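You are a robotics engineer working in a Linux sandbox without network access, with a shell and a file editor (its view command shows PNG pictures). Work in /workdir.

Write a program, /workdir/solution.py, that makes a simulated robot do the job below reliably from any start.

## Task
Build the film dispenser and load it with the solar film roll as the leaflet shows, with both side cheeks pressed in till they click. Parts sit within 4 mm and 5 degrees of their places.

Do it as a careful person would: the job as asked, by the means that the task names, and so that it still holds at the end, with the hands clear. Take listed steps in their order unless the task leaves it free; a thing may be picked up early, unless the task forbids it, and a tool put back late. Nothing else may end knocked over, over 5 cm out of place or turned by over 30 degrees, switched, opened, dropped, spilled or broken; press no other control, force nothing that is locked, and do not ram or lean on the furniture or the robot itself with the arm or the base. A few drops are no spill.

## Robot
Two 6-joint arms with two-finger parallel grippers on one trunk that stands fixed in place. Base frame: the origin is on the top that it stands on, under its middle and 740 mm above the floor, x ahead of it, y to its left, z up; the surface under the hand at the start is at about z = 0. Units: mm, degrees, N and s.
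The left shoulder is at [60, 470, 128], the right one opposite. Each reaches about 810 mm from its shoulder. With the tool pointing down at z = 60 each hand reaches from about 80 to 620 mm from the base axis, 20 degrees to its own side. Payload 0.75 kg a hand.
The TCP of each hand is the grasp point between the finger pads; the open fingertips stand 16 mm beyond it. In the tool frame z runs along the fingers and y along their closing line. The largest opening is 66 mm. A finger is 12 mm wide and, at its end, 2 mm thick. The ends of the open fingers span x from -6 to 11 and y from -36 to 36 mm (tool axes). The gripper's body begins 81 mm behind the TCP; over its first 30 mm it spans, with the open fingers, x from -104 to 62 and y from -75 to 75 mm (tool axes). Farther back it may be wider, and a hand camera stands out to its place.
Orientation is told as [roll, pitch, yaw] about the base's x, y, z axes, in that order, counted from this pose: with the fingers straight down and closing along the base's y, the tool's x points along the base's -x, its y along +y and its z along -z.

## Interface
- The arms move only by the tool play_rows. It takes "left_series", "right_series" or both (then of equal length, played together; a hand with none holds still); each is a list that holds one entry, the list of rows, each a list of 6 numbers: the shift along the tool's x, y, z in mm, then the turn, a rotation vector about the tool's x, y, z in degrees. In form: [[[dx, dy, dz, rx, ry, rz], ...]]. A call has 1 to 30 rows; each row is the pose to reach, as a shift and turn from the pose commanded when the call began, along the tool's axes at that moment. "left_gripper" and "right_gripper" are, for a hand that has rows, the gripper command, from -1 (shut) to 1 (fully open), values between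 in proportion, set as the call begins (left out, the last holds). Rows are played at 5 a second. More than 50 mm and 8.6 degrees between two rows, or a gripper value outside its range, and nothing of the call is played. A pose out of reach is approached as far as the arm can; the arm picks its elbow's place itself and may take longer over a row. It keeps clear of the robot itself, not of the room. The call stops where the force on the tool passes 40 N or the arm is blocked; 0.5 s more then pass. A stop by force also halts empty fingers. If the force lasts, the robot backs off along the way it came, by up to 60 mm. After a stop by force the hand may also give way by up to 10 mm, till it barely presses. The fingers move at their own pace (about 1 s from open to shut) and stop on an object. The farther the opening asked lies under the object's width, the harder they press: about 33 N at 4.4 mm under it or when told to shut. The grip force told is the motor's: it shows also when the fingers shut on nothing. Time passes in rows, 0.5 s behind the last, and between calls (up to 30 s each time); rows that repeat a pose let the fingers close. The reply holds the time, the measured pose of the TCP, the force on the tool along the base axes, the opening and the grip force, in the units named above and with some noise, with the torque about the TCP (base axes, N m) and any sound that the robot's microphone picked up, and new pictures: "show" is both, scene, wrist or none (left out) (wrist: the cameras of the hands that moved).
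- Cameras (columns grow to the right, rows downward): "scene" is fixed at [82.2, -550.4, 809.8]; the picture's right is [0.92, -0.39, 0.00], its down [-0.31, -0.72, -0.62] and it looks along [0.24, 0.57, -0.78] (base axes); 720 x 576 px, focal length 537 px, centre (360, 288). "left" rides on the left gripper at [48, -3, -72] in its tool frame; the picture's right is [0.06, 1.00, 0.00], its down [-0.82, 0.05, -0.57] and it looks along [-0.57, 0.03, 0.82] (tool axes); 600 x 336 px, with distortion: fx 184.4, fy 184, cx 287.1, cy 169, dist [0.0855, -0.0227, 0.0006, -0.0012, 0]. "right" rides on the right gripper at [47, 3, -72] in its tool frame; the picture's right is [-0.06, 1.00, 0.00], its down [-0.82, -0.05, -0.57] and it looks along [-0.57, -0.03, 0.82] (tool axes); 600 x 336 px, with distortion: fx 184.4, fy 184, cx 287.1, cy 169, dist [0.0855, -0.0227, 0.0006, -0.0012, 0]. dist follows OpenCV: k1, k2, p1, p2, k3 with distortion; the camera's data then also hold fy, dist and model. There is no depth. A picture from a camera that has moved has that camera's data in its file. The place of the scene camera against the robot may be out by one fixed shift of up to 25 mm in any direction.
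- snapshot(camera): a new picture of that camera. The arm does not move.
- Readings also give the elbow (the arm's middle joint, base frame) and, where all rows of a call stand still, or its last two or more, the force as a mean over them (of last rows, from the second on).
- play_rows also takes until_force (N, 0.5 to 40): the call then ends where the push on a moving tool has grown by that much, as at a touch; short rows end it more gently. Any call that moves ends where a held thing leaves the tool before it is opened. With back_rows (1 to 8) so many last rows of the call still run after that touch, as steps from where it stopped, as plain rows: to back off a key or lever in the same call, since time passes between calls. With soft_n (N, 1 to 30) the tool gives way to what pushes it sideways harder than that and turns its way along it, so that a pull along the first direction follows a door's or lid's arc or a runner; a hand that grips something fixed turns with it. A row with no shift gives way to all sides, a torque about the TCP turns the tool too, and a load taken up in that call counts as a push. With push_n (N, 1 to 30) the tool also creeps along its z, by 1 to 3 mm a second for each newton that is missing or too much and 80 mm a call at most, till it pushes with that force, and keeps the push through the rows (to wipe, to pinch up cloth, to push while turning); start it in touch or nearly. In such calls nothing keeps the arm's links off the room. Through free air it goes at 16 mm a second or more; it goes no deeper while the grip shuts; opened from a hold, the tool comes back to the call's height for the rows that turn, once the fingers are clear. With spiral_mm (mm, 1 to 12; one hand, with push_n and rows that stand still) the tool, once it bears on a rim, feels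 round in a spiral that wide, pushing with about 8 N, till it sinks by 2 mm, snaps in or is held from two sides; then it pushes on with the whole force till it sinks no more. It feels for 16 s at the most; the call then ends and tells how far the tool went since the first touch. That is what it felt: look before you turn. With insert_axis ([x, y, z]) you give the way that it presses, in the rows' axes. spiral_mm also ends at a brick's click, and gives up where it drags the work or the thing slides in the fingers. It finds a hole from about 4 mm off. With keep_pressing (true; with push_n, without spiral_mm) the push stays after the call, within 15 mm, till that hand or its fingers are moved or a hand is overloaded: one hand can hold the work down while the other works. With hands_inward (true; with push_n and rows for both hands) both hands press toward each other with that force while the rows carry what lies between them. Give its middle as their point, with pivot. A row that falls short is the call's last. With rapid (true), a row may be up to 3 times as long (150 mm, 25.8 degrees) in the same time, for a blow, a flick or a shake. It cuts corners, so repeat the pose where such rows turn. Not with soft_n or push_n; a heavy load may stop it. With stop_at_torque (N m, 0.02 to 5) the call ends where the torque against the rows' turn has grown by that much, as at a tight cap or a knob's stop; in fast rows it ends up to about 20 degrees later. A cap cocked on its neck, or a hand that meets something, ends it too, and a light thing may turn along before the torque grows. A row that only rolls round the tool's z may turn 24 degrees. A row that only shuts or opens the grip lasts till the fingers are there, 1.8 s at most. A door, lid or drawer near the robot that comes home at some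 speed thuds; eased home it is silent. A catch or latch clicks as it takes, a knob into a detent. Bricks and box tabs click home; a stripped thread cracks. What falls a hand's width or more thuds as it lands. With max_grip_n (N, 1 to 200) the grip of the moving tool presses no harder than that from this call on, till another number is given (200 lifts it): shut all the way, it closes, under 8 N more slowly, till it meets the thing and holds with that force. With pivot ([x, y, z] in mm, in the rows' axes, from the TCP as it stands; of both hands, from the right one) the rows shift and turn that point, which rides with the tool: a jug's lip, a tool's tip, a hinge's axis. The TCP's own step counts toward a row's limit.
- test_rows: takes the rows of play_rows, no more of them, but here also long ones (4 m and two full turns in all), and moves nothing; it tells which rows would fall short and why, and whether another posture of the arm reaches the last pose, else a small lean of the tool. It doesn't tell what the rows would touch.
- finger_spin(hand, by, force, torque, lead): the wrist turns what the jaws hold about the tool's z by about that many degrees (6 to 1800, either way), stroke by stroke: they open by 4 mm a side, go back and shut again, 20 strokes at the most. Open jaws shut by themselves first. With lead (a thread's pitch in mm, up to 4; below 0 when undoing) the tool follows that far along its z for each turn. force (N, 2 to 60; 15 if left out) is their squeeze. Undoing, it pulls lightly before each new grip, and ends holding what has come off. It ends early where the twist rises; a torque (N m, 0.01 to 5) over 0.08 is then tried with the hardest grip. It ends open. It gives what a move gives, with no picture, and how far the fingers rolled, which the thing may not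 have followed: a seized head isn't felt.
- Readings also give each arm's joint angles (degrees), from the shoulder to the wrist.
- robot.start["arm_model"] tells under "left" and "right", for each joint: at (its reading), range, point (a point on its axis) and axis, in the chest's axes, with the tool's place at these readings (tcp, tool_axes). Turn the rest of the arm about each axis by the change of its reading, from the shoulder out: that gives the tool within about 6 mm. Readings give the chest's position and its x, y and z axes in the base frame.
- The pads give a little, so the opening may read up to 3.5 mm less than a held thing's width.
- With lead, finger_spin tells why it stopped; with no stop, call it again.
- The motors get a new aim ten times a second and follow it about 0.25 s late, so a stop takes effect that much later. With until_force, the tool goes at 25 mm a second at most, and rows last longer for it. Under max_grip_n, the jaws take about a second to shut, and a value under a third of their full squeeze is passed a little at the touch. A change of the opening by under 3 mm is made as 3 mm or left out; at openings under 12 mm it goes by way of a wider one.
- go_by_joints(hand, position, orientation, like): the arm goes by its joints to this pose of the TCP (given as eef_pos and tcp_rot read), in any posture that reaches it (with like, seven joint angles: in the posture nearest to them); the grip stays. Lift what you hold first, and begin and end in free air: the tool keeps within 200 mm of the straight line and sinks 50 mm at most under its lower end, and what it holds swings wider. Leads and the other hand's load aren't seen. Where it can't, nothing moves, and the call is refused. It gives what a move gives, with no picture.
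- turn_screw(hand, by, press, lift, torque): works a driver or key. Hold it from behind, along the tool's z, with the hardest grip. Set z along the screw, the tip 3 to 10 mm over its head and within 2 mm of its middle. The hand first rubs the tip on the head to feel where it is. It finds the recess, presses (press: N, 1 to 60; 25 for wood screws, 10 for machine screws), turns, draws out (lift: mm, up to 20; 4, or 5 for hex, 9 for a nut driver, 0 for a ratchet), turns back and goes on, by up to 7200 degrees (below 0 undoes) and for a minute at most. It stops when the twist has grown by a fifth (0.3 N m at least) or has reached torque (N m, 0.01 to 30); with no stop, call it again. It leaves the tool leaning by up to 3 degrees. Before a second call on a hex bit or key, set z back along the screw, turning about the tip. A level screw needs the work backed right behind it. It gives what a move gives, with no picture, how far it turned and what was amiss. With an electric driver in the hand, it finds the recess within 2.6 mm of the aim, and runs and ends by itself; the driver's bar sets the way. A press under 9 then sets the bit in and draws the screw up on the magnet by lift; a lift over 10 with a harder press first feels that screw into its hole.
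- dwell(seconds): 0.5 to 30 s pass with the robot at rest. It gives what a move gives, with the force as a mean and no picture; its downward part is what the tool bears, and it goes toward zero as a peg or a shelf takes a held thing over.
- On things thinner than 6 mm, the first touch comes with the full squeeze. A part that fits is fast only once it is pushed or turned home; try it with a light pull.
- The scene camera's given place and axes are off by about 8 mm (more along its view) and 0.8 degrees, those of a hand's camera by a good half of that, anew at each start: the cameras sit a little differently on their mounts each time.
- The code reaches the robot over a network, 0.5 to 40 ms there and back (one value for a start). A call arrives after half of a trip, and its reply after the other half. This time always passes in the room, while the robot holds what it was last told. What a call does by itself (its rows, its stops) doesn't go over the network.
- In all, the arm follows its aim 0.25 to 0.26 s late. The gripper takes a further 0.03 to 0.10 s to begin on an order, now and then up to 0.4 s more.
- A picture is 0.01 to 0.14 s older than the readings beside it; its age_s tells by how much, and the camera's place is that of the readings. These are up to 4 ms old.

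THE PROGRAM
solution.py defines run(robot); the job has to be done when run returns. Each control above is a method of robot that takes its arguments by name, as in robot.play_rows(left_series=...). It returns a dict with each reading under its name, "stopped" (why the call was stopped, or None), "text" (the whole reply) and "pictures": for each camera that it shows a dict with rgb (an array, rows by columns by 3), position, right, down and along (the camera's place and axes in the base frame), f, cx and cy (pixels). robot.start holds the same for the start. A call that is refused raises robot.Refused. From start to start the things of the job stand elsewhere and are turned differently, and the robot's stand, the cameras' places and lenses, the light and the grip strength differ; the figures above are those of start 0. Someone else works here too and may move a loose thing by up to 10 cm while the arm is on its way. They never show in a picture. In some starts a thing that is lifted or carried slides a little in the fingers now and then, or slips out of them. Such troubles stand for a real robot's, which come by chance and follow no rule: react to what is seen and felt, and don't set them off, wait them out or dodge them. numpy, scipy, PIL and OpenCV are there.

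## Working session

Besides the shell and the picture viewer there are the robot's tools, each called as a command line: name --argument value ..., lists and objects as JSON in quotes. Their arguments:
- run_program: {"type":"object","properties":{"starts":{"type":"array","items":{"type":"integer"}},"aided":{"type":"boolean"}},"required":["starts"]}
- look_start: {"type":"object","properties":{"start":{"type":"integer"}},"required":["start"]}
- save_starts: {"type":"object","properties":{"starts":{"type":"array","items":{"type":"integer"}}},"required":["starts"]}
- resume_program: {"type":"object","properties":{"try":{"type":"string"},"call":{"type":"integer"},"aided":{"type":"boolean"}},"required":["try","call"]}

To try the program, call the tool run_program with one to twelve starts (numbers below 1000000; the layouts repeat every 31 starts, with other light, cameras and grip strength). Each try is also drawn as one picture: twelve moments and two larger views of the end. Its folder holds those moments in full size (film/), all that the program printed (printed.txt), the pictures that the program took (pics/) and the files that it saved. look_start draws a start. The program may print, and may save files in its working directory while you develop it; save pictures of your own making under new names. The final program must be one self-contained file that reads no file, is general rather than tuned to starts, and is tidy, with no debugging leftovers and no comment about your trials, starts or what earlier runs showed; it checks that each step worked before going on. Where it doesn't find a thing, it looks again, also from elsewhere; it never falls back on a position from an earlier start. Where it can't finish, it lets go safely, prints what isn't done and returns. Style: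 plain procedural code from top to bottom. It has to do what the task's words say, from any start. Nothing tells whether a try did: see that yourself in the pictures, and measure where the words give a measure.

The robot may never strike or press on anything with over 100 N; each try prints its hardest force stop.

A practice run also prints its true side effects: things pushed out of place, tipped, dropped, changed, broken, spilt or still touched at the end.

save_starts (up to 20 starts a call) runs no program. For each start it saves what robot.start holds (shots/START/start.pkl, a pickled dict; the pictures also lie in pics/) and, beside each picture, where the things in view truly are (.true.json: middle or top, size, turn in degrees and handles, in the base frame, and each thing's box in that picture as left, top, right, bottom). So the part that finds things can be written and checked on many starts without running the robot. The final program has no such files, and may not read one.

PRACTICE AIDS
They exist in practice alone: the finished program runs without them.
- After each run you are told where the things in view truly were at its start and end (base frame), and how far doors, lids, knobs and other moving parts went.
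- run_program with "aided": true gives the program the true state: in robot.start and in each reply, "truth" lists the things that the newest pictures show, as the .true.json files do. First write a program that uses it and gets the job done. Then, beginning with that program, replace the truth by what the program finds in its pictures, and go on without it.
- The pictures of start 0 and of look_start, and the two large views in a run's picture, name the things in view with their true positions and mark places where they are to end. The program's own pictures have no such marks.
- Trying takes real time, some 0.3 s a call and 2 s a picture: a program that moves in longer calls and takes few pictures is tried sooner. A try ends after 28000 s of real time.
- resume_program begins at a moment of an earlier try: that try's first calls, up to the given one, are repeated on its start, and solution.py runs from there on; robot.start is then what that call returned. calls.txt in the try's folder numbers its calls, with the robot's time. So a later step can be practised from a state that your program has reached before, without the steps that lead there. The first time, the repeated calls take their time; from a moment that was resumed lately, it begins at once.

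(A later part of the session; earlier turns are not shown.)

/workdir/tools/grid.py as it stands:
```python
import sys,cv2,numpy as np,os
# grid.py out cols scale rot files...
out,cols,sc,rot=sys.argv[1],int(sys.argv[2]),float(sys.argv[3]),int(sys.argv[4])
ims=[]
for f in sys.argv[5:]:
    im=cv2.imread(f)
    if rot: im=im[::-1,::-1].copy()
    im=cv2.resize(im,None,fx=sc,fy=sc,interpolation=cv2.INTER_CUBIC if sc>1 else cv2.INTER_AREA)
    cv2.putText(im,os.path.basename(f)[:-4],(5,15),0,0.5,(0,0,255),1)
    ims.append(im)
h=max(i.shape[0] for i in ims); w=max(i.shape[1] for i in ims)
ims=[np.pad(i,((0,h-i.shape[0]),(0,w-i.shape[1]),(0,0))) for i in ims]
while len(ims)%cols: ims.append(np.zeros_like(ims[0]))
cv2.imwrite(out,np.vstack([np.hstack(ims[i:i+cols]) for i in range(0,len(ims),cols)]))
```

View /workdir/view/c.png

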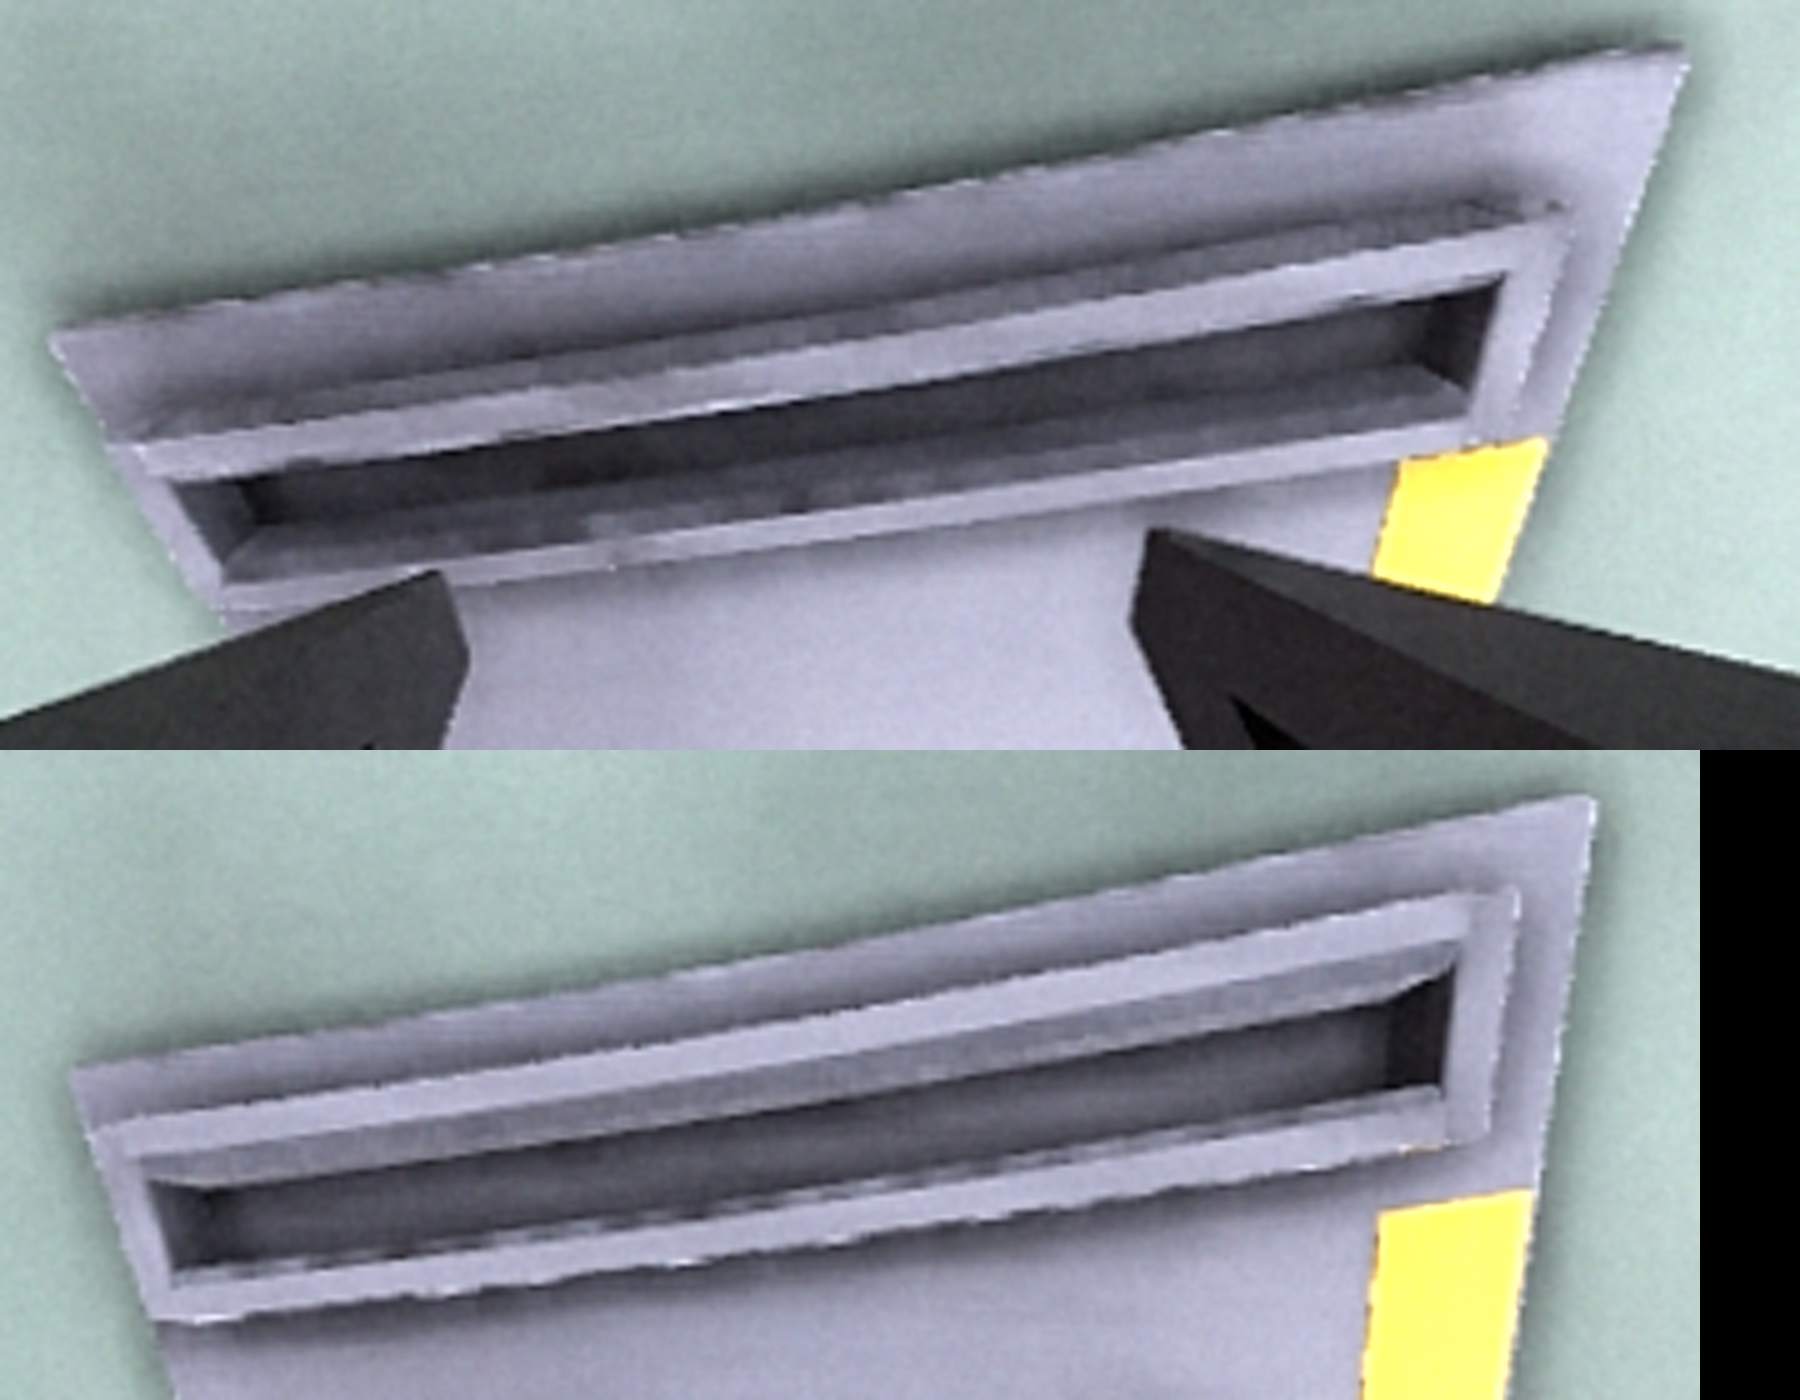

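```bash
cd /workdir; cat > tools/exlib.py <<'E'
import numpy as np, pickle, time
from scipy.spatial.transform import Rotation as Rot
R0=np.diag([-1.,1,-1])
def rpy(a): return Rot.from_euler('xyz',a,degrees=True).as_matrix()@R0
class S: cmd={}
LOG=[]
def note(r,tag=''):
    S.r=r; LOG.append((tag,r,dict(S.cmd))); return r
def pose(h): return np.array(S.r[h+'_eef_pos']), rpy(S.r[h+'_tcp_rot'])
def rows_to(h,p,R,step=40,astep=7):
    p0,Rc=S.cmd[h]
    d=Rc.T@(np.array(p)-p0); w=Rot.from_matrix(Rc.T@R).as_rotvec(degrees=True)
    n=int(max(1,np.ceil(np.linalg.norm(d)/step),np.ceil(np.linalg.norm(w)/astep)))
    return [list(map(float,np.r_[d,w]*(i+1)/n)) for i in range(n)]
def play(h,rows,tag,**kw):
    r=S.robot.play_rows(**{h+'_series':[rows]},**kw)
    p0,Rc=S.cmd[h]; x=np.array(rows[-1])
    S.cmd[h]=(p0+Rc@x[:3],Rc@Rot.from_rotvec(x[3:],degrees=True).as_matrix())
    return note(r,tag)
def move(h,p,R,show='none',tag='',hold=2,step=40,quiet=False,**kw):
    rows=rows_to(h,p,R,step)
    while len(rows)+hold>30:
        play(h,rows[:25],'part'); rows=rows_to(h,p,R,step)
    rows+= [rows[-1]]*hold
    r=play(h,rows,tag,show=show,**kw)
    q,Q=pose(h)
    if not quiet or r['stopped']: print(tag,h,'t',r['time'],'err',np.round(q-p,1),np.round(Rot.from_matrix(Q@R.T).as_rotvec(degrees=True),1),'F',r[h+'_wrist_force'],'w',r[h+'_gripper_width'],'stop',r['stopped'])
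    return r
def joints(h,p,a,tag='j'):
    r=S.robot.go_by_joints(hand=h,position=[float(x) for x in p],orientation=[float(x) for x in a])
    S.cmd[h]=(np.array(p,float),rpy(a)); return note(r,tag)
def begin(robot):
    S.robot=robot; S.r=robot.start
    for h in ('left','right'): S.cmd[h]=pose(h)
    note(robot.start,'start')
def save(n='log.pkl'): pickle.dump(LOG,open(n,'wb'))
E
cat tools/exlib.py > solution.py; cat >> solution.py <<'E'
def run(robot):
    begin(robot)
    rng=np.random.default_rng(0)
    try:
        print(joints('left',[250,400,250],[0,0,0])['text'])
        print(joints('right',[300,-200,200],[0,0,0])['text'][:100])
        print(robot.test_rows(right_series=[[[0,0,0,0,0,0],[-600,0,0,0,0,0]]])['text'])
        for h,c in (('right',[300,-200,200]),('right',[380,-80,150]),('right',[200,-330,150]),('left',[300,200,150])):
            p=np.array(c,float); a=np.zeros(3)
            move(h,p,rpy(a),tag='c')
            for i in range(40):
                s=rng.choice([1,3,8,15])
                p=c+0.6*(p-c)+rng.normal(0,s,3); a=0.6*a+rng.normal(0,s/4,3)
                move(h,p,rpy(a),tag='small',quiet=True,hold=3)
        print(S.r['text'])
    finally:
        save()
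E
```

```text
(no output)
```

run_program --starts '[1,2]'

```text
start 1: the program ran to its end; ended at 223 s after 167 calls; force stops 0; side effects: none; picture: runs/005_start1/film.png
truly, at the start (base frame, mm): dispenser base middle [369.0, -68.0, 12.0], turned -86.0 degrees; carrying roller middle [151.0, 168.0, 11.0], turned -116.0 degrees; guide roller middle [363.0, 250.0, 20.0], turned -90.0 degrees; brake roller middle [418.0, 250.0, 20.0], turned -90.0 degrees; carrying roller middle [581.0, 291.0, 11.0], turned -104.0 degrees; solar film roll middle [295.0, -380.0, 36.0], turned -90.0 degrees; side cheek middle [455.0, -325.0, 69.0], turned -90.0 degrees; side cheek middle [455.0, -395.0, 69.0], turned -90.0 degrees; dispenser leaflet middle [667.0, -77.0, 133.0], turned -88.0 degrees
truly, at the end (base frame, mm): dispenser base middle [369.0, -68.0, 12.0], turned -86.0 degrees; carrying roller middle [151.0, 168.0, 11.0], turned -116.0 degrees; guide roller middle [363.0, 250.0, 20.0], turned -90.0 degrees; brake roller middle [418.0, 250.0, 20.0], turned -90.0 degrees; carrying roller middle [581.0, 291.0, 11.0], turned -104.0 degrees; solar film roll middle [295.0, -380.0, 36.0], turned -90.0 degrees; side cheek middle [455.0, -325.0, 69.0], turned -90.0 degrees; side cheek middle [455.0, -395.0, 69.0], turned -90.0 degrees
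time: 1.6
left_eef_pos: [252.1, 397.9, 247.3]
left_tcp_rot: [0.0, 0.5, -0.3]
left_wrist_force: [3.6, -1.1, 1.7]
left_wrist_torque: [-0.08, -0.11, -0.05]
left_gripper_width: 65.9
left_finger_force: 0.0
left_joint angles: [20.4, -28.7, 0.0, 113.5, 0.2, 95.8, 20.0]
left_elbow: [-25.9, 502.0, 420.1]
right_eef_pos: [324.1, -137.8, 211.2]
right_tcp_rot: [-0.7, 0.6, 0.3]
right_wrist_force: [-1.8, -2.2, 0.3]
right_wrist_torque: [0.1, -0.02, -0.03]
right_gripper_width: 65.9
right_finger_force: 0.1
right_joint angles: [51.5, 13.5, 0.0, 75.5, 0.1, 91.9, 51.1]
right_elbow: [140.0, -370.2, 406.1]
chest position: [0.0, 0.1, 128.2]
chest axes: [[1.0, 0.0001, 0.0], [-0.0001, 1.0, 0.0], [0.0, 0.0, 1.0]]
time: 2.7
left_eef_pos: [251.8, 398.1, 246.9]
left_tcp_rot: [0.0, 0.6, -0.3]
left_wrist_force: [2.8,
right hand would fall short: row 2 (row 2: the arm is stretched; short by 369.0 mm and 0.0 degrees; no clear posture reaches the last pose from here)
c right t 3.8 err [-0.6  1.2 -8.9] [-1.2  1.1 -0.1] F [4.4, 4.9, 1.1] w 65.9 stop None
c right t 59.2 err [-1.3 -1.4 -7.2] [-0.7  0.5  0.1] F [-4.8, -7.2, -1.8] w 65.9 stop None
c right t 114.6 err [ 0.8  1.  -5.5] [-0.3  0.3  0.1] F [2.3, 3.4, 0.1] w 65.9 stop None
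c left t 170.4 err [-0.9  6.3 -4.4] [ 0.9  0.8 -0.3] F [-3.8, 5.1, -0.9] w 65.9 stop None
time: 223.1
left_eef_pos: [298.0, 203.4, 141.1]
left_tcp_rot: [0.2, 0.7, -0.6]
left_wrist_force: [-1.7, 1.8, -0.1]
left_mean force: [-1.75, 2.37, -0.51]
left_wrist_torque: [-0.17, -0.06, 0.02]
left_gripper_width: 65.9
left_finger_force: 0.1
left_joint angles: [48.1, 2.4, 0.0, 104.0, 0.4, 74.3, 47.3]
left_elbow: [108.0, 416.0, 425.0]
right_eef_pos: [199.4, -349.7, 158.1]
right_tcp_rot: [3.3, -3.8, 8.2]
right_wrist_force: [0.4, 0.5, 0.0]
right_mean force: [0.01, 0.66, -0.11]
right_wrist_torque: [-0.01, 0.01, -0.02]
right_gripper_width: 65.9
right_finger_force: 0.0
right_joint angles: [39.8, -36.2, 0.0, 135.5, 0.9, 75.9, 31.3]
right_elbow: [-39.0, -553.0, 404.9]
left joints allow a turn about the tool's z of: [220.0, -120.0]
chest position: [0.0, 0.1, 128.2]
chest axes: [[1.0, 0.0, 0.0], [0.0, 1.0, 0.0], [0.0, 0.0, 1.0]]

start 2: the program ran to its end; ended at 226 s after 167 calls; force stops 0; side effects: none; picture: runs/005_start2/film.png
truly, at the start (base frame, mm): dispenser base middle [334.0, -65.0, 12.0], turned 20.0 degrees; carrying roller middle [146.0, 220.0, 11.0], turned -58.0 degrees; guide roller middle [363.0, 250.0, 20.0], turned -90.0 degrees; brake roller middle [418.0, 250.0, 20.0], turned -90.0 degrees; carrying roller middle [473.0, 250.0, 20.0], turned -90.0 degrees; solar film roll middle [295.0, -380.0, 36.0], turned -90.0 degrees; side cheek middle [455.0, -325.0, 69.0], turned -90.0 degrees; side cheek middle [455.0, -395.0, 69.0], turned -90.0 degrees; dispenser leaflet middle [654.0, -83.0, 133.0], turned -88.0 degrees
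truly, at the end (base frame, mm): dispenser base middle [334.0, -65.0, 12.0], turned 20.0 degrees; carrying roller middle [146.0, 220.0, 11.0], turned -58.0 degrees; guide roller middle [363.0, 250.0, 20.0], turned -90.0 degrees; brake roller middle [418.0, 250.0, 20.0], turned -90.0 degrees; carrying roller middle [473.0, 250.0, 20.0], turned -90.0 degrees; solar film roll middle [295.0, -380.0, 36.0], turned -90.0 degrees; side cheek middle [455.0, -325.0, 69.0], turned -90.0 degrees; side cheek middle [455.0, -395.0, 69.0], turned -90.0 degrees
time: 1.5
left_eef_pos: [251.4, 399.3, 247.7]
left_tcp_rot: [0.4, 0.7, 0.0]
left_wrist_force: [3.1, -2.0, 2.2]
left_wrist_torque: [0.12, 0.13, 0.0]
left_gripper_width: 65.9
left_finger_force: 0.0
left_joint angles: [20.4, -28.7, 0.0, 113.4, -0.1, 96.1, 20.3]
left_elbow: [-26.2, 502.0, 420.1]
right_eef_pos: [326.2, -132.9, 256.9]
right_tcp_rot: [-0.8, 0.6, 0.3]
right_wrist_force: [-2.0, -2.7, -2.1]
right_wrist_torque: [0.11, 0.01, -0.01]
right_gripper_width: 65.9
right_finger_force: 0.0
right_joint angles: [51.7, 15.6, 0.0, 63.7, 0.0, 101.7, 51.3]
right_elbow: [146.0, -362.0, 401.0]
chest position: [-0.0, -0.2, 128.0]
chest axes: [[1.0, 0.0001, 0.0], [-0.0001, 1.0, 0.0], [0.0, 0.0, 1.0]]
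time: 2.9
left_eef_pos: [251.2, 399.6, 247.3]
left_tcp_rot: [0.4, 0.8, -0.1]
left_wrist_force: [2.4,
right hand would fall short: row 2 (row 2: the arm is stretched; short by 369.0 mm and 0.0 degrees; no clear posture reaches the last pose from here)
c right t 4.0 err [ 0.1  1.5 -8.3] [-1.2  1.  -0.1] F [3.8, 5.1, 2.8] w 65.9 stop None
c right t 60.0 err [-1.5 -3.8 -8.2] [-0.9  0.8 -0.1] F [-6.9, -7.4, -3.0] w 65.9 stop None
c right t 116.1 err [ 1.2  2.5 -0.4] [-0.4  0.2 -0.2] F [2.4, 1.8, 0.3] w 65.9 stop None
c left t 172.5 err [-2.9  4.9 -5.9] [ 0.9  0.9 -0. ] F [-3.8, 3.3, -0.7] w 65.9 stop None
time: 225.8
left_eef_pos: [298.5, 202.6, 142.6]
left_tcp_rot: [0.0, 0.3, -0.4]
left_wrist_force: [0.0, 0.2, 0.5]
left_mean force: [-0.8, 1.08, 0.48]
left_wrist_torque: [-0.09, -0.04, 0.03]
left_gripper_width: 65.9
left_finger_force: 0.0
left_joint angles: [48.1, 2.2, 0.0, 103.9, 0.3, 74.2, 47.6]
left_elbow: [107.1, 417.0, 426.0]
right_eef_pos: [199.4, -350.1, 158.7]
right_tcp_rot: [3.2, -3.9, 8.4]
right_wrist_force: [0.9, 0.1, 0.5]
right_mean force: [0.39, 0.01, -0.31]
right_wrist_torque: [-0.01, 0.0, 0.01]
right_gripper_width: 65.9
right_finger_force: 0.1
right_joint angles: [39.9, -36.3, 0.0, 135.4, 0.7, 76.0, 31.3]
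right_elbow: [-40.1, -553.0, 405.0]
left joints allow a turn about the tool's z of: [220.0, -120.0]
chest position: [-0.0, -0.2, 128.0]
chest axes: [[1.0, 0.0, 0.0], [0.0, 1.0, 0.0], [0.0, 0.0, 1.0]]
```

```bash
cd /workdir; cat > tools/kin.py <<'E'
import numpy as np
from scipy.spatial.transform import Rotation as Rot
R0=np.diag([-1.,1,-1])
def rpy(a): return Rot.from_euler('xyz',a,degrees=True).as_matrix()@R0
def rx(a): c,s=np.cos(a),np.sin(a); return np.array([[1,0,0],[0,c,-s],[0,s,c]])
def ry(a): c,s=np.cos(a),np.sin(a); return np.array([[c,0,s],[0,1,0],[-s,0,c]])
def rz(a): c,s=np.cos(a),np.sin(a); return np.array([[c,-s,0],[s,c,0],[0,0,1]])
C=np.array([[0,0,1.],[0,1,0],[-1,0,0]])
SH={'left':np.array([60,470,128.]),'right':np.array([60,-470,128.])}
LT=199.7
def fk(h,q):
    A=rz(q[0]); B=A@ry(q[1]); e=SH[h]+B@[60,0,300]; D=B@ry(q[2]-np.pi/2); w=e+D[:,0]*300
    E=D@rx(q[3]); F=E@ry(q[4]); G=F@rx(q[5]); p=w+G[:,0]*LT
    ax=np.array([[0,0,1.],A[:,1],A[:,1],D[:,0],E[:,1],F[:,0]]); pt=np.array([SH[h],SH[h],e,w,w,w])
    J=np.vstack([np.cross(ax,p-pt).T,ax.T])
    return p,G@C,J,e,w
def ik(h,p,R):
    w=p-R[:,2]*LT-SH[h]; q0=np.arctan2(w[1],w[0]); r=np.hypot(w[0],w[1]); d=np.hypot(r,w[2]); L=np.hypot(60,300)
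    el=np.arctan2(w[2],r)+np.arccos(np.clip((L*L+d*d-9e4)/(2*L*d),-1,1))
    q1=np.arctan2(300,60)-el
    f=np.arctan2(-(w[2]-L*np.sin(el)),r-L*np.cos(el)); q2=f-q1+np.pi/2
    M=(rz(q0)@ry(f)).T@R@C.T
    q4=np.arccos(M[0,0]); q3=np.arctan2(M[1,0],-M[2,0]); q5=np.arctan2(M[0,1],M[0,2])
    return np.array([q0,q1,q2,q3,q4,q5])
def qread(h,r):
    j=np.radians(r[h+'_joint angles']); s=-1 if h=='left' else 1
    return np.array([s*j[0],j[1],j[3],s*j[4],j[5],s*j[6]])
E
cat > tools/an1.py <<'E'
import sys,pickle; sys.path.insert(0,'tools')
from kin import *
np.set_printoptions(precision=2,suppress=True,linewidth=180)
for run in ('005_start1','005_start2'):
  L=pickle.load(open(f'runs/{run}/log.pkl','rb'))
  for h,a,b in (('right',4,44),('right',45,85),('right',86,126),('left',127,167)):
    lag=[];tau=[];dq=[];prev=None;qe=[];Q=[];QC=[]
    for tag,r,cmd in L[a:b]:
        p,R=np.array(r[h+'_eef_pos']),rpy(r[h+'_tcp_rot'])
        q=ik(h,p,R); qc=ik(h,*cmd[h]); J=fk(h,q)[2]
        W=np.r_[np.array(r[h+'_mean force'])/1000,r[h+'_wrist_torque']]
        lag.append(np.degrees(qc-q)); tau.append(J.T@W); Q.append(np.degrees(q)); qe.append(np.degrees(q-qread(h,r)))
    lag=np.array(lag);tau=np.array(tau);Q=np.array(Q);dq=np.diff(Q,axis=0)
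    print(run,h,'q',Q.mean(0),'ikerr',np.abs(qe).max(0))
    for j in range(6):
        up=dq[:,j]>0.25; dn=dq[:,j]<-0.25
        k=np.polyfit(tau[:,j],lag[:,j],1)
        print('  j',j,'lag+ %.2f sd %.2f lag- %.2f sd %.2f'%(lag[1:][up,j].mean(),lag[1:][up,j].std(),lag[1:][dn,j].mean(),lag[1:][dn,j].std()),'tau+ %.2f tau- %.2f'%(tau[1:][up,j].mean(),tau[1:][dn,j].mean()),'fit',k,'res %.3f'%np.std(np.polyval(k,tau[:,j])-lag[:,j]))
E
python3 tools/an1.py
```

```text
005_start1 right q [47.89  2.02 94.01  0.39 86.44 48.24] ikerr [0.08 0.19 0.21 0.12 0.12 0.13]
  j 0 lag+ 0.08 sd 0.09 lag- -0.13 sd 0.11 tau+ -0.07 tau- 0.05 fit [-0.57 -0.02] res 0.131
  j 1 lag+ -0.08 sd 0.10 lag- -1.34 sd 0.19 tau+ 0.18 tau- 0.16 fit [-0.41 -0.64] res 0.571
  j 2 lag+ -0.16 sd 0.17 lag- -0.83 sd 0.21 tau+ -1.45 tau- 1.25 fit [-0.23 -0.51] res 0.191
  j 3 lag+ 0.14 sd 0.10 lag- -0.11 sd 0.13 tau+ -0.05 tau- 0.02 fit [-1.22  0.  ] res 0.147
  j 4 lag+ 0.22 sd 0.11 lag- -0.24 sd 0.18 tau+ 0.37 tau- -0.45 fit [ 0.09 -0.02] res 0.240
  j 5 lag+ 0.17 sd 0.16 lag- -0.23 sd 0.17 tau+ -0.00 tau- 0.01 fit [-1.25 -0.04] res 0.239
005_start1 right q [51.96 32.52 60.51 -2.19 89.73 51.47] ikerr [0.07 0.2  0.29 0.1  0.2  0.14]
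  j 0 lag+ -0.06 sd 0.11 lag- -0.10 sd 0.08 tau+ 0.03 tau- 0.05 fit [-0.07 -0.09] res 0.100
  j 1 lag+ -0.13 sd 0.23 lag- -1.95 sd 0.21 tau+ 0.50 tau- -0.06 fit [ 0.71 -1.41] res 0.725
  j 2 lag+ -0.28 sd 0.31 lag- -0.98 sd 0.52 tau+ -2.24 tau- 1.80 fit [-0.17 -0.65] res 0.398
  j 3 lag+ 0.15 sd 0.11 lag- -0.14 sd 0.09 tau+ -0.03 tau- 0.02 fit [-1.1   0.02] res 0.160
  j 4 lag+ 0.21 sd 0.29 lag- -0.10 sd 0.24 tau+ 0.94 tau- -1.36 fit [0.07 0.03] res 0.264
  j 5 lag+ 0.12 sd 0.13 lag- -0.30 sd 0.13 tau+ -0.02 tau- 0.01 fit [-5.55 -0.12] res 0.208
005_start1 right q [ 45.04 -30.66 133.41  -0.69  76.34  43.89] ikerr [0.15 0.17 0.2  0.14 0.17 0.23]
  j 0 lag+ 0.04 sd 0.20 lag- -0.14 sd 0.18 tau+ -0.07 tau- 0.08 fit [-0.98 -0.05] res 0.194
  j 1 lag+ -0.03 sd 0.11 lag- -0.57 sd 0.12 tau+ 0.10 tau- -0.01 fit [ 0.35 -0.28] res 0.292
  j 2 lag+ -0.14 sd 0.14 lag- -0.77 sd 0.13 tau+ -1.16 tau- 1.18 fit [-0.27 -0.44] res 0.173
  j 3 lag+ 0.13 sd 0.12 lag- -0.09 sd 0.12 tau+ 0.02 tau- 0.02 fit [-0.28  0.03] res 0.160
  j 4 lag+ 0.16 sd 0.14 lag- -0.13 sd 0.20 tau+ 0.12 tau- -0.36 fit [0.02 0.05] res 0.221
  j 5 lag+ 0.05 sd 0.24 lag- -0.28 sd 0.18 tau+ -0.00 tau- 0.00 fit [-0.08 -0.11] res 0.275
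005_start1 left q [-49.     2.53 103.37  -0.69  73.74 -47.64] ikerr [0.07 0.16 0.23 0.13 0.2  0.15]
  j 0 lag+ 0.12 sd 0.10 lag- -0.06 sd 0.13 tau+ -0.02 tau- 0.08 fit [-1.24  0.08] res 0.142
  j 1 lag+ -0.17 sd 0.11 lag- -1.41 sd 0.15 tau+ 0.32 tau- -0.00 fit [ 0.37 -0.81] res 0.539
  j 2 lag+ -0.12 sd 0.17 lag- -0.96 sd 0.13 tau+ -1.78 tau- 1.84 fit [-0.23 -0.52] res 0.141
  j 3 lag+ 0.09 sd 0.12 lag- -0.19 sd 0.14 tau+ -0.05 tau- 0.05 fit [-0.84  0.  ] res 0.174
  j 4 lag+ 0.22 sd 0.12 lag- -0.09 sd 0.20 tau+ 0.27 tau- -0.60 fit [0.07 0.12] res 0.218
  j 5 lag+ 0.28 sd 0.19 lag- -0.05 sd 0.20 tau+ -0.01 tau- 0.01 fit [-4.2   0.07] res 0.246
005_start2 right q [47.91  2.05 94.03  0.38 86.35 48.2 ] ikerr [0.09 0.18 0.2  0.1  0.18 0.13]
  j 0 lag+ 0.04 sd 0.12 lag- -0.10 sd 0.14 tau+ -0.02 tau- 0.02 fit [-0.52 -0.03] res 0.135
  j 1 lag+ -0.17 sd 0.11 lag- -1.30 sd 0.12 tau+ 0.30 tau- 0.17 fit [-0.1  -0.74] res 0.522
  j 2 lag+ -0.11 sd 0.20 lag- -0.95 sd 0.13 tau+ -1.66 tau- 1.48 fit [-0.25 -0.55] res 0.205
  j 3 lag+ 0.16 sd 0.12 lag- -0.10 sd 0.15 tau+ -0.05 tau- 0.04 fit [-1.3   0.05] res 0.163
  j 4 lag+ 0.32 sd 0.13 lag- -0.11 sd 0.18 tau+ 0.44 tau- -0.49 fit [0.11 0.08] res 0.229
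  j 5 lag+ 0.13 sd 0.19 lag- -0.10 sd 0.10 tau+ -0.02 tau- 0.01 fit [-3.2  0. ] res 0.179
005_start2 right q [51.92 32.5  60.57 -2.18 89.65 51.41] ikerr [0.07 0.18 0.29 0.14 0.15 0.14]
  j 0 lag+ -0.04 sd 0.08 lag- -0.04 sd 0.08 tau+ -0.03 tau- 0.01 fit [-0.04 -0.05] res 0.077
  j 1 lag+ -0.31 sd 0.12 lag- -1.85 sd 0.12 tau+ 0.55 tau- -0.35 fit [ 0.65 -1.34] res 0.541
  j 2 lag+ -0.30 sd 0.23 lag- -1.01 sd 0.26 tau+ -2.47 tau- 2.07 fit [-0.14 -0.69] res 0.272
  j 3 lag+ 0.17 sd 0.13 lag- -0.18 sd 0.15 tau+ -0.05 tau- 0.03 fit [-1.59  0.  ] res 0.198
  j 4 lag+ 0.23 sd 0.19 lag- -0.06 sd 0.23 tau+ 1.21 tau- -1.50 fit [0.04 0.08] res 0.245
  j 5 lag+ 0.17 sd 0.15 lag- -0.23 sd 0.16 tau+ -0.01 tau- 0.00 fit [-3.16 -0.05] res 0.245
005_start2 right q [ 45.05 -30.72 133.39  -0.68  76.36  43.88] ikerr [0.14 0.18 0.18 0.09 0.14 0.2 ]
  j 0 lag+ 0.02 sd 0.27 lag- -0.16 sd 0.22 tau+ -0.04 tau- 0.04 fit [-1.51 -0.07] res 0.234
  j 1 lag+ 0.04 sd 0.14 lag- -0.50 sd 0.13 tau+ 0.16 tau- -0.06 fit [ 0.3  -0.22] res 0.289
  j 2 lag+ -0.06 sd 0.15 lag- -0.79 sd 0.14 tau+ -1.30 tau- 1.37 fit [-0.29 -0.41] res 0.166
  j 3 lag+ 0.17 sd 0.14 lag- -0.16 sd 0.13 tau+ -0.02 tau- 0.03 fit [-0.85  0.01] res 0.204
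  j 4 lag+ 0.14 sd 0.17 lag- -0.18 sd 0.11 tau+ 0.07 tau- -0.32 fit [0.06 0.03] res 0.210
  j 5 lag+ 0.06 sd 0.30 lag- -0.27 sd 0.28 tau+ 0.01 tau- -0.00 fit [ 0.04 -0.1 ] res 0.333
005_start2 left q [-49.     2.58 103.24  -0.71  73.81 -47.58] ikerr [0.09 0.18 0.2  0.11 0.13 0.16]
  j 0 lag+ 0.20 sd 0.10 lag- -0.15 sd 0.12 tau+ -0.07 tau- 0.05 fit [-1.49  0.03] res 0.145
  j 1 lag+ -0.20 sd 0.11 lag- -1.50 sd 0.12 tau+ 0.33 tau- 0.00 fit [ 0.35 -0.85] res 0.559
  j 2 lag+ 0.06 sd 0.20 lag- -0.92 sd 0.17 tau+ -1.88 tau- 1.97 fit [-0.26 -0.41] res 0.172
  j 3 lag+ 0.12 sd 0.13 lag- -0.18 sd 0.19 tau+ -0.04 tau- 0.02 fit [-1.35  0.01] res 0.191
  j 4 lag+ 0.21 sd 0.16 lag- -0.24 sd 0.13 tau+ 0.31 tau- -0.65 fit [0.13 0.06] res 0.237
  j 5 lag+ 0.21 sd 0.26 lag- -0.15 sd 0.18 tau+ -0.00 tau- 0.00 fit [1.27 0.01] res 0.270
```

```bash
cd /workdir; cat > tools/an2.py <<'E'
import sys,pickle; sys.path.insert(0,'tools')
from kin import *
from scipy.optimize import least_squares
np.set_printoptions(precision=2,suppress=True,linewidth=180)
D=[]
for run in ('005_start1','005_start2'):
  L=pickle.load(open(f'runs/{run}/log.pkl','rb'))
  for h,a,b in (('right',3,126),('left',126,167)):
    for i in range(a+1,b):
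        def get(i):
            tag,r,cmd=L[i]; p,R=np.array(r[h+'_eef_pos']),rpy(r[h+'_tcp_rot']); return p,R,ik(h,p,R),ik(h,*cmd[h])
        p,R,q,qc=get(i); _,_,q0,qc0=get(i-1)
        pp,_,J,e,w=fk(h,q); rad=lambda x:np.hypot(*(x-SH[h])[:2])
        D.append((h,p,R,q,qc,q0,J,rad(w)/400,(rad(w)-np.dot((e-SH[h])[:2],[np.cos(q[0]),np.sin(q[0])]))/300))
  print([ (L[i][1]['time'],L[i][1]['right_eef_pos']) for i in (125,126,127,128,130,135,140,150,166)], L[125][2]['right'][0])
def res(x,out=False):
    o=[]
    for h,p,R,q,qc,q0,J,g1,g2 in D:
        hi=np.array([x[0],x[1]+x[2]*g1,x[3]*g2,x[4],x[5],x[6]]); lo=np.array([-x[0],x[7]+x[8]*g1,x[9]*g2,-x[4],-x[5],-x[6]])
        lag=np.clip(np.degrees(qc-q0),lo,hi); 
        mid=(hi+lo)/2; lag=mid+(lag-mid)*x[10]
        e=J@(qc-np.radians(lag)-q); o.append(np.r_[e[:3],np.degrees(e[3:])*2])
    return np.array(o) if out else np.ravel(o)
s=least_squares(res,[.1,0,-.1,-.1,.15,.2,.2,0,-1.3,-.9,1],loss='soft_l1')
print(s.x); r=res(s.x,True); print(r.std(0),r.mean(0),np.abs(r).max(0))
for k in range(0,len(r),41): print(r[k:k+41].mean(0),r[k:k+41].std(0))
E
python3 tools/an2.py
```

```text
[(168.3, [200.4, -348.3, 158.7]), (170.4, [200.2, -348.6, 158.5]), (171.7, [200.1, -348.7, 158.4]), (173.0, [200.0, -348.8, 158.3]), (175.6, [199.7, -348.9, 158.0]), (182.2, [199.5, -349.3, 157.8]), (188.8, [199.5, -349.3, 157.9]), (202.1, [199.4, -349.6, 158.0]), (223.1, [199.4, -349.7, 158.1])] [ 200.66 -348.98  162.02]
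[(170.3, [200.8, -348.5, 160.1]), (172.5, [200.5, -348.8, 159.8]), (173.8, [200.4, -348.9, 159.7]), (175.1, [200.3, -349.0, 159.3]), (177.8, [200.0, -349.2, 159.1]), (184.4, [199.9, -349.8, 158.9]), (191.0, [199.7, -350.0, 158.8]), (204.5, [199.5, -350.3, 158.8]), (225.8, [199.4, -350.1, 158.7])] [ 200.66 -348.98  162.02]
[ 0.11  0.22 -0.34 -0.04  0.14  0.18  0.2   0.3  -1.93 -0.93  0.86]
[0.68 0.72 0.87 0.29 0.27 0.31] [ 0.16 -0.01 -0.02 -0.03  0.05  0.01] [2.84 3.12 3.86 0.96 0.68 1.07]
[ 0.16  0.07 -0.29 -0.02  0.07  0.01] [0.64 0.58 0.79 0.28 0.29 0.29]
[ 0.59 -0.12 -0.11 -0.03  0.01  0.02] [0.8  0.89 1.26 0.33 0.3  0.34]
[-0.07 -0.21 -0.01  0.01  0.04  0.11] [0.61 0.5  0.83 0.22 0.22 0.27]
[ 0.15  0.08  0.36 -0.03  0.05 -0.08] [0.53 0.69 0.61 0.28 0.24 0.29]
[ 0.02  0.01  0.15 -0.02  0.12 -0.07] [0.61 0.53 0.8  0.3  0.25 0.23]
[ 0.28 -0.03 -0.17 -0.07  0.04 -0.  ] [0.89 0.91 0.89 0.29 0.28 0.36]
[ 0.1  -0.2  -0.24 -0.09  0.09  0.12] [0.49 0.63 0.64 0.26 0.26 0.34]
[-0.    0.34  0.17 -0.01 -0.02  0.01] [0.57 0.74 0.72 0.34 0.24 0.32]
```

```bash
cd /workdir
(cat tools/kin.py; cat tools/exlib.py) > solution.py; cat >> solution.py <<'E'
def ok(h,p,R):
    w=p-R[:,2]*LT-SH[h]
    if np.linalg.norm(w)>590 or np.hypot(*w[:2])<170: return False
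    q=np.degrees(ik(h,p,R))
    return abs(q[5])<165 and 20<q[4]<120 and abs(q[3])<80
def eul(R): return Rot.from_matrix(R@R0).as_euler('xyz',degrees=True)
def views(h,c,n,rng,zmin,zmax,spread):
    k=0; out=[]
    while len(out)<n:
        t=c+rng.normal(0,spread,3)*[1,1,0]
        R=Rot.from_rotvec(rng.normal(0,20,3)*[1,1,0],degrees=True).as_matrix()@rpy([0,0,rng.uniform(-180,180)])
        d=R@np.array([-0.3,0,0.95])
        if d[2]>-0.6: continue
        z=rng.uniform(zmin,zmax)
        cam=t+d*(z+72-t[2])/d[2]; p=cam-R@[48,0,-72]
        body=[p+R@[x,y,-81] for x in (-104,62) for y in (-75,75)]
        if p[2]<zmin or max(b[0] for b in body)>560 or min(b[0] for b in body)<100 or min(b[2] for b in body)<150 or not ok(h,p,R): continue
        out.append((ik(h,p,R)[5],p,R))
    out.sort(key=lambda x:x[0])
    for _,p,R in out:
        joints(h,p+[0,0,40],eul(R)); move(h,p,R,'wrist','view',quiet=True)
def run(robot):
    begin(robot)
    rng=np.random.default_rng(int(robot.start['left_eef_pos'][0]))
    T={t['name']:t for t in robot.start['truth']} if isinstance(robot.start['truth'],list) else None
    if T is None: print(robot.start['truth']); return
    b=np.array(T['dispenser base']['centre']); ch=np.array(T['side cheek']['centre'])
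    try:
        joints('left',[250,450,250],[0,0,0])
        views('right',b,14,rng,110,230,50)
        views('right',ch+[0,35,0],8,rng,175,230,25)
        joints('right',[300,-500,200],[0,0,0])
        for g in (1,0.6,0.2,-0.2,-0.4,-0.7,-1,1):
            play('right',[[0]*6]*6,'finger',right_gripper=g,show='wrist'); print(g,S.r['right_gripper_width'])
        views('left',b,14,rng,110,230,50)
        joints('left',[200,250,200],[0,0,0])
        for g in (1,0.6,0.2,-0.2,-0.4,-0.7,-1):
            play('left',[[0]*6]*6,'finger',left_gripper=g,show='wrist')
    finally:
        save()
E
```

```text
(no output)
```

run_program --starts '[1,21,12]' --aided true

```text
start 1: the program ran to its end; ended at 138 s after 90 calls; force stops 0; side effects: none; picture: runs/006_start1/film.png
truly, at the start (base frame, mm): dispenser base middle [369.0, -68.0, 12.0], turned -86.0 degrees; carrying roller middle [151.0, 168.0, 11.0], turned -116.0 degrees; guide roller middle [363.0, 250.0, 20.0], turned -90.0 degrees; brake roller middle [418.0, 250.0, 20.0], turned -90.0 degrees; carrying roller middle [581.0, 291.0, 11.0], turned -104.0 degrees; solar film roll middle [295.0, -380.0, 36.0], turned -90.0 degrees; side cheek middle [455.0, -325.0, 69.0], turned -90.0 degrees; side cheek middle [455.0, -395.0, 69.0], turned -90.0 degrees; dispenser leaflet middle [667.0, -77.0, 133.0], turned -88.0 degrees
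truly, at the end (base frame, mm): dispenser base middle [369.0, -68.0, 12.0], turned -86.0 degrees; carrying roller middle [151.0, 168.0, 11.0], turned -116.0 degrees; guide roller middle [363.0, 250.0, 20.0], turned -90.0 degrees; brake roller middle [418.0, 250.0, 20.0], turned -90.0 degrees; carrying roller middle [581.0, 291.0, 11.0], turned -104.0 degrees; solar film roll middle [295.0, -380.0, 36.0], turned -90.0 degrees; side cheek middle [455.0, -325.0, 69.0], turned -90.0 degrees; side cheek middle [455.0, -395.0, 69.0], turned -90.0 degrees
1 65.9
0.6 52.9
0.2 40.0
-0.2 25.9
-0.4 20.0
-0.7 10.0
-1 0.0
1 65.9

start 21: the program crashed; ended at 53 s after 38 calls; force stops 0; side effects: none; picture: runs/006_start21/film.png
truly, at the start (base frame, mm): dispenser base middle [255.0, -68.0, 12.0], turned 11.0 degrees; carrying roller middle [120.0, 231.0, 11.0], turned -91.0 degrees; guide roller middle [487.0, 142.0, 11.0], turned -92.0 degrees; brake roller middle [368.0, 300.0, 20.0], turned -90.0 degrees; carrying roller middle [423.0, 300.0, 20.0], turned -90.0 degrees; solar film roll middle [151.0, -294.0, 33.0], turned -41.0 degrees; side cheek middle [405.0, -275.0, 69.0], turned -90.0 degrees; side cheek middle [405.0, -345.0, 69.0], turned -90.0 degrees; dispenser leaflet middle [614.0, -36.0, 133.0], turned -91.0 degrees
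truly, at the end (base frame, mm): dispenser base middle [255.0, -68.0, 12.0], turned 11.0 degrees; carrying roller middle [120.0, 231.0, 11.0], turned -91.0 degrees; guide roller middle [487.0, 142.0, 11.0], turned -92.0 degrees; brake roller middle [368.0, 300.0, 20.0], turned -90.0 degrees; carrying roller middle [423.0, 300.0, 20.0], turned -90.0 degrees; solar film roll middle [151.0, -294.0, 33.0], turned -41.0 degrees; side cheek middle [405.0, -275.0, 69.0], turned -90.0 degrees; side cheek middle [405.0, -345.0, 69.0], turned -90.0 degrees; core plug box middle [660.0, -540.0, 26.0], turned -99.0 degrees
Traceback (most recent call last):
  File "solution.py", line 94, in run
    views('right',ch+[0,35,0],8,rng,175,230,25)
    ~~~~~^^^^^^^^^^^^^^^^^^^^^^^^^^^^^^^^^^^^^^
  File "solution.py", line 84, in views
    joints(h,p+[0,0,40],eul(R)); move(h,p,R,'wrist','view',quiet=True)
    ~~~~~~^^^^^^^^^^^^^^^^^^^^^
  File "solution.py", line 57, in joints
    r=S.robot.go_by_joints(hand=h,position=[float(x) for x in p],orientation=[float(x) for x in a])
Refused: it found no way there; nothing moved

start 12: the program ran to its end; ended at 135 s after 90 calls; force stops 0; side effects: none; picture: runs/006_start12/film.png
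truly, at the start (base frame, mm): dispenser base middle [260.0, -44.0, 12.0], turned -163.0 degrees; carrying roller middle [108.0, 220.0, 11.0], turned 150.0 degrees; guide roller middle [313.0, 300.0, 20.0], turned -90.0 degrees; brake roller middle [368.0, 300.0, 20.0], turned -90.0 degrees; carrying roller middle [552.0, 391.0, 11.0], turned -90.0 degrees; solar film roll middle [425.0, -446.0, 27.0], turned -6.0 degrees; side cheek middle [405.0, -275.0, 69.0], turned -90.0 degrees; side cheek middle [405.0, -345.0, 69.0], turned -90.0 degrees; dispenser leaflet middle [590.0, 17.0, 133.0], turned -84.0 degrees
truly, at the end (base frame, mm): dispenser base middle [260.0, -44.0, 12.0], turned -163.0 degrees; carrying roller middle [108.0, 220.0, 11.0], turned 150.0 degrees; guide roller middle [313.0, 300.0, 20.0], turned -90.0 degrees; brake roller middle [368.0, 300.0, 20.0], turned -90.0 degrees; carrying roller middle [552.0, 391.0, 11.0], turned -90.0 degrees; solar film roll middle [425.0, -446.0, 27.0], turned -6.0 degrees; side cheek middle [405.0, -275.0, 69.0], turned -90.0 degrees; side cheek middle [405.0, -345.0, 69.0], turned -90.0 degrees; core plug box middle [660.0, -540.0, 26.0], turned -99.0 degrees
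1 66.0
0.6 52.9
0.2 40.0
-0.2 25.9
-0.4 19.9
-0.7 10.0
-1 0.0
1 65.5
```

```bash
cd /workdir; cat > tools/col.py <<'E'
import pickle,numpy as np,cv2
np.set_printoptions(precision=2,suppress=True,linewidth=180)
H={}
for s in range(31):
    d=pickle.load(open(f'shots/{s}/start.pkl','rb')); line=[]
    for c in ('scene','left','right'):
        im=cv2.GaussianBlur(d['pictures'][c]['rgb'].astype('f4'),(0,0),1)+8
        a=np.log(im[...,0]/im[...,1]);b=np.log(im[...,2]/im[...,1]);l=im[...,1]
        m=(l>70)&(l<245)&(a+b<-0.12)&(a<0.03)&(b>-0.3)&(b<0.05)&(a>-0.4)
        a0,b0,l0=np.median(a[m]),np.median(b[m]),np.median(l[m])
        line.append('%s %.2f %.2f %3d %.2f f%.0f'%(c,a0,b0,l0,m.mean(),d['pictures'][c]['f']))
        k=l>45
        h=np.histogram2d((b-b0)[k],(a-a0)[k],bins=[500,400],range=[[-1.3,1.2],[-1,1]])[0]
        cs=np.stack([np.histogram2d((b-b0)[k],(a-a0)[k],bins=[500,400],range=[[-1.3,1.2],[-1,1]],weights=im[...,i][k])[0] for i in (2,1,0)]+[h],-1)
        H[c=='scene']=H.get(c=='scene',0)+cs
    if s%2==0: print(s,*line,d['pictures']['left']['dist'],d['pictures']['left']['cx'],sep=' | ')
o=[]
for k in H:
    h=H[k]; im=h[...,:3]/(h[...,3:]+1e-9); im=im/(im.max(-1,keepdims=True)+1e-9)*np.clip(np.log(h[...,3:]+1)/7,0,1)*255
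    im=cv2.resize(im.astype('uint8'),None,fx=2,fy=2)
    for v in np.arange(-1,1.1,.5):
        cv2.line(im,(int((v+1)*400),0),(int((v+1)*400),1000),(60,60,60)); cv2.line(im,(0,int((v+1.3)*400)),(800,int((v+1.3)*400)),(60,60,60))
    o.append(im)
cv2.imwrite('view/c.png',np.hstack(o))
E
python3 tools/col.py
```

```text
0 | scene -0.00 -0.13 121 0.25 f537 | left -0.07 -0.10 137 0.23 f184 | right -0.04 -0.10 128 0.26 f184 | [ 0.09 -0.02  0.   -0.    0.  ] | 287.1
2 | scene -0.04 -0.10 134 0.37 f697 | left -0.06 -0.09 175 0.32 f184 | right -0.07 -0.08 146 0.23 f184 | [ 0.09 -0.02  0.   -0.    0.  ] | 287.1
4 | scene -0.05 -0.09 143 0.40 f733 | left -0.00 -0.12 149 0.07 f184 | right -0.04 -0.10 147 0.19 f184 | [ 0.09 -0.02  0.   -0.    0.  ] | 287.1
6 | scene -0.09 -0.04 135 0.11 f791 | left -0.09 -0.04 147 0.08 f184 | right -0.09 -0.04 143 0.04 f184 | [ 0.09 -0.02  0.   -0.    0.  ] | 287.1
8 | scene -0.03 -0.10 136 0.08 f791 | left -0.03 -0.09 123 0.02 f184 | right -0.03 -0.10 156 0.06 f184 | [ 0.09 -0.02  0.   -0.    0.  ] | 287.1
10 | scene -0.15 -0.01 153 0.37 f685 | left -0.16 -0.02 156 0.31 f184 | right -0.13 -0.03 146 0.30 f184 | [ 0.09 -0.02  0.   -0.    0.  ] | 287.1
12 | scene -0.10 -0.09 154 0.37 f686 | left -0.03 -0.12 170 0.25 f184 | right -0.11 -0.06 139 0.24 f184 | [ 0.09 -0.02  0.   -0.    0.  ] | 287.1
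14 | scene -0.07 -0.10 128 0.17 f717 | left -0.09 -0.08 149 0.24 f184 | right -0.05 -0.09 153 0.19 f184 | [ 0.09 -0.02  0.   -0.    0.  ] | 287.1
16 | scene -0.07 -0.10 141 0.24 f791 | left -0.04 -0.12 139 0.22 f184 | right -0.05 -0.09 135 0.24 f184 | [ 0.09 -0.02  0.   -0.    0.  ] | 287.1
18 | scene -0.02 -0.13 127 0.36 f660 | left -0.07 -0.09 161 0.29 f184 | right -0.05 -0.10 162 0.22 f184 | [ 0.09 -0.02  0.   -0.    0.  ] | 287.1
20 | scene -0.02 -0.10 165 0.10 f629 | left -0.04 -0.10 149 0.21 f184 | right -0.05 -0.10 157 0.28 f184 | [ 0.09 -0.02  0.   -0.    0.  ] | 287.1
22 | scene -0.08 -0.07 163 0.42 f671 | left -0.07 -0.07 156 0.27 f184 | right -0.07 -0.08 153 0.23 f184 | [ 0.09 -0.02  0.   -0.    0.  ] | 287.1
24 | scene -0.04 -0.11 171 0.24 f791 | left -0.05 -0.11 170 0.32 f184 | right -0.05 -0.09 157 0.27 f184 | [ 0.09 -0.02  0.   -0.    0.  ] | 287.1
26 | scene -0.04 -0.09 125 0.16 f791 | left -0.07 -0.06 134 0.00 f184 | right -0.07 -0.06 138 0.08 f184 | [ 0.09 -0.02  0.   -0.    0.  ] | 287.1
28 | scene -0.03 -0.11 156 0.32 f791 | left -0.02 -0.11 166 0.23 f184 | right -0.01 -0.12 138 0.23 f184 | [ 0.09 -0.02  0.   -0.    0.  ] | 287.1
30 | scene -0.03 -0.10 162 0.19 f787 | left -0.08 -0.06 162 0.33 f184 | right -0.03 -0.10 163 0.28 f184 | [ 0.09 -0.02  0.   -0.    0.  ] | 287.1
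```

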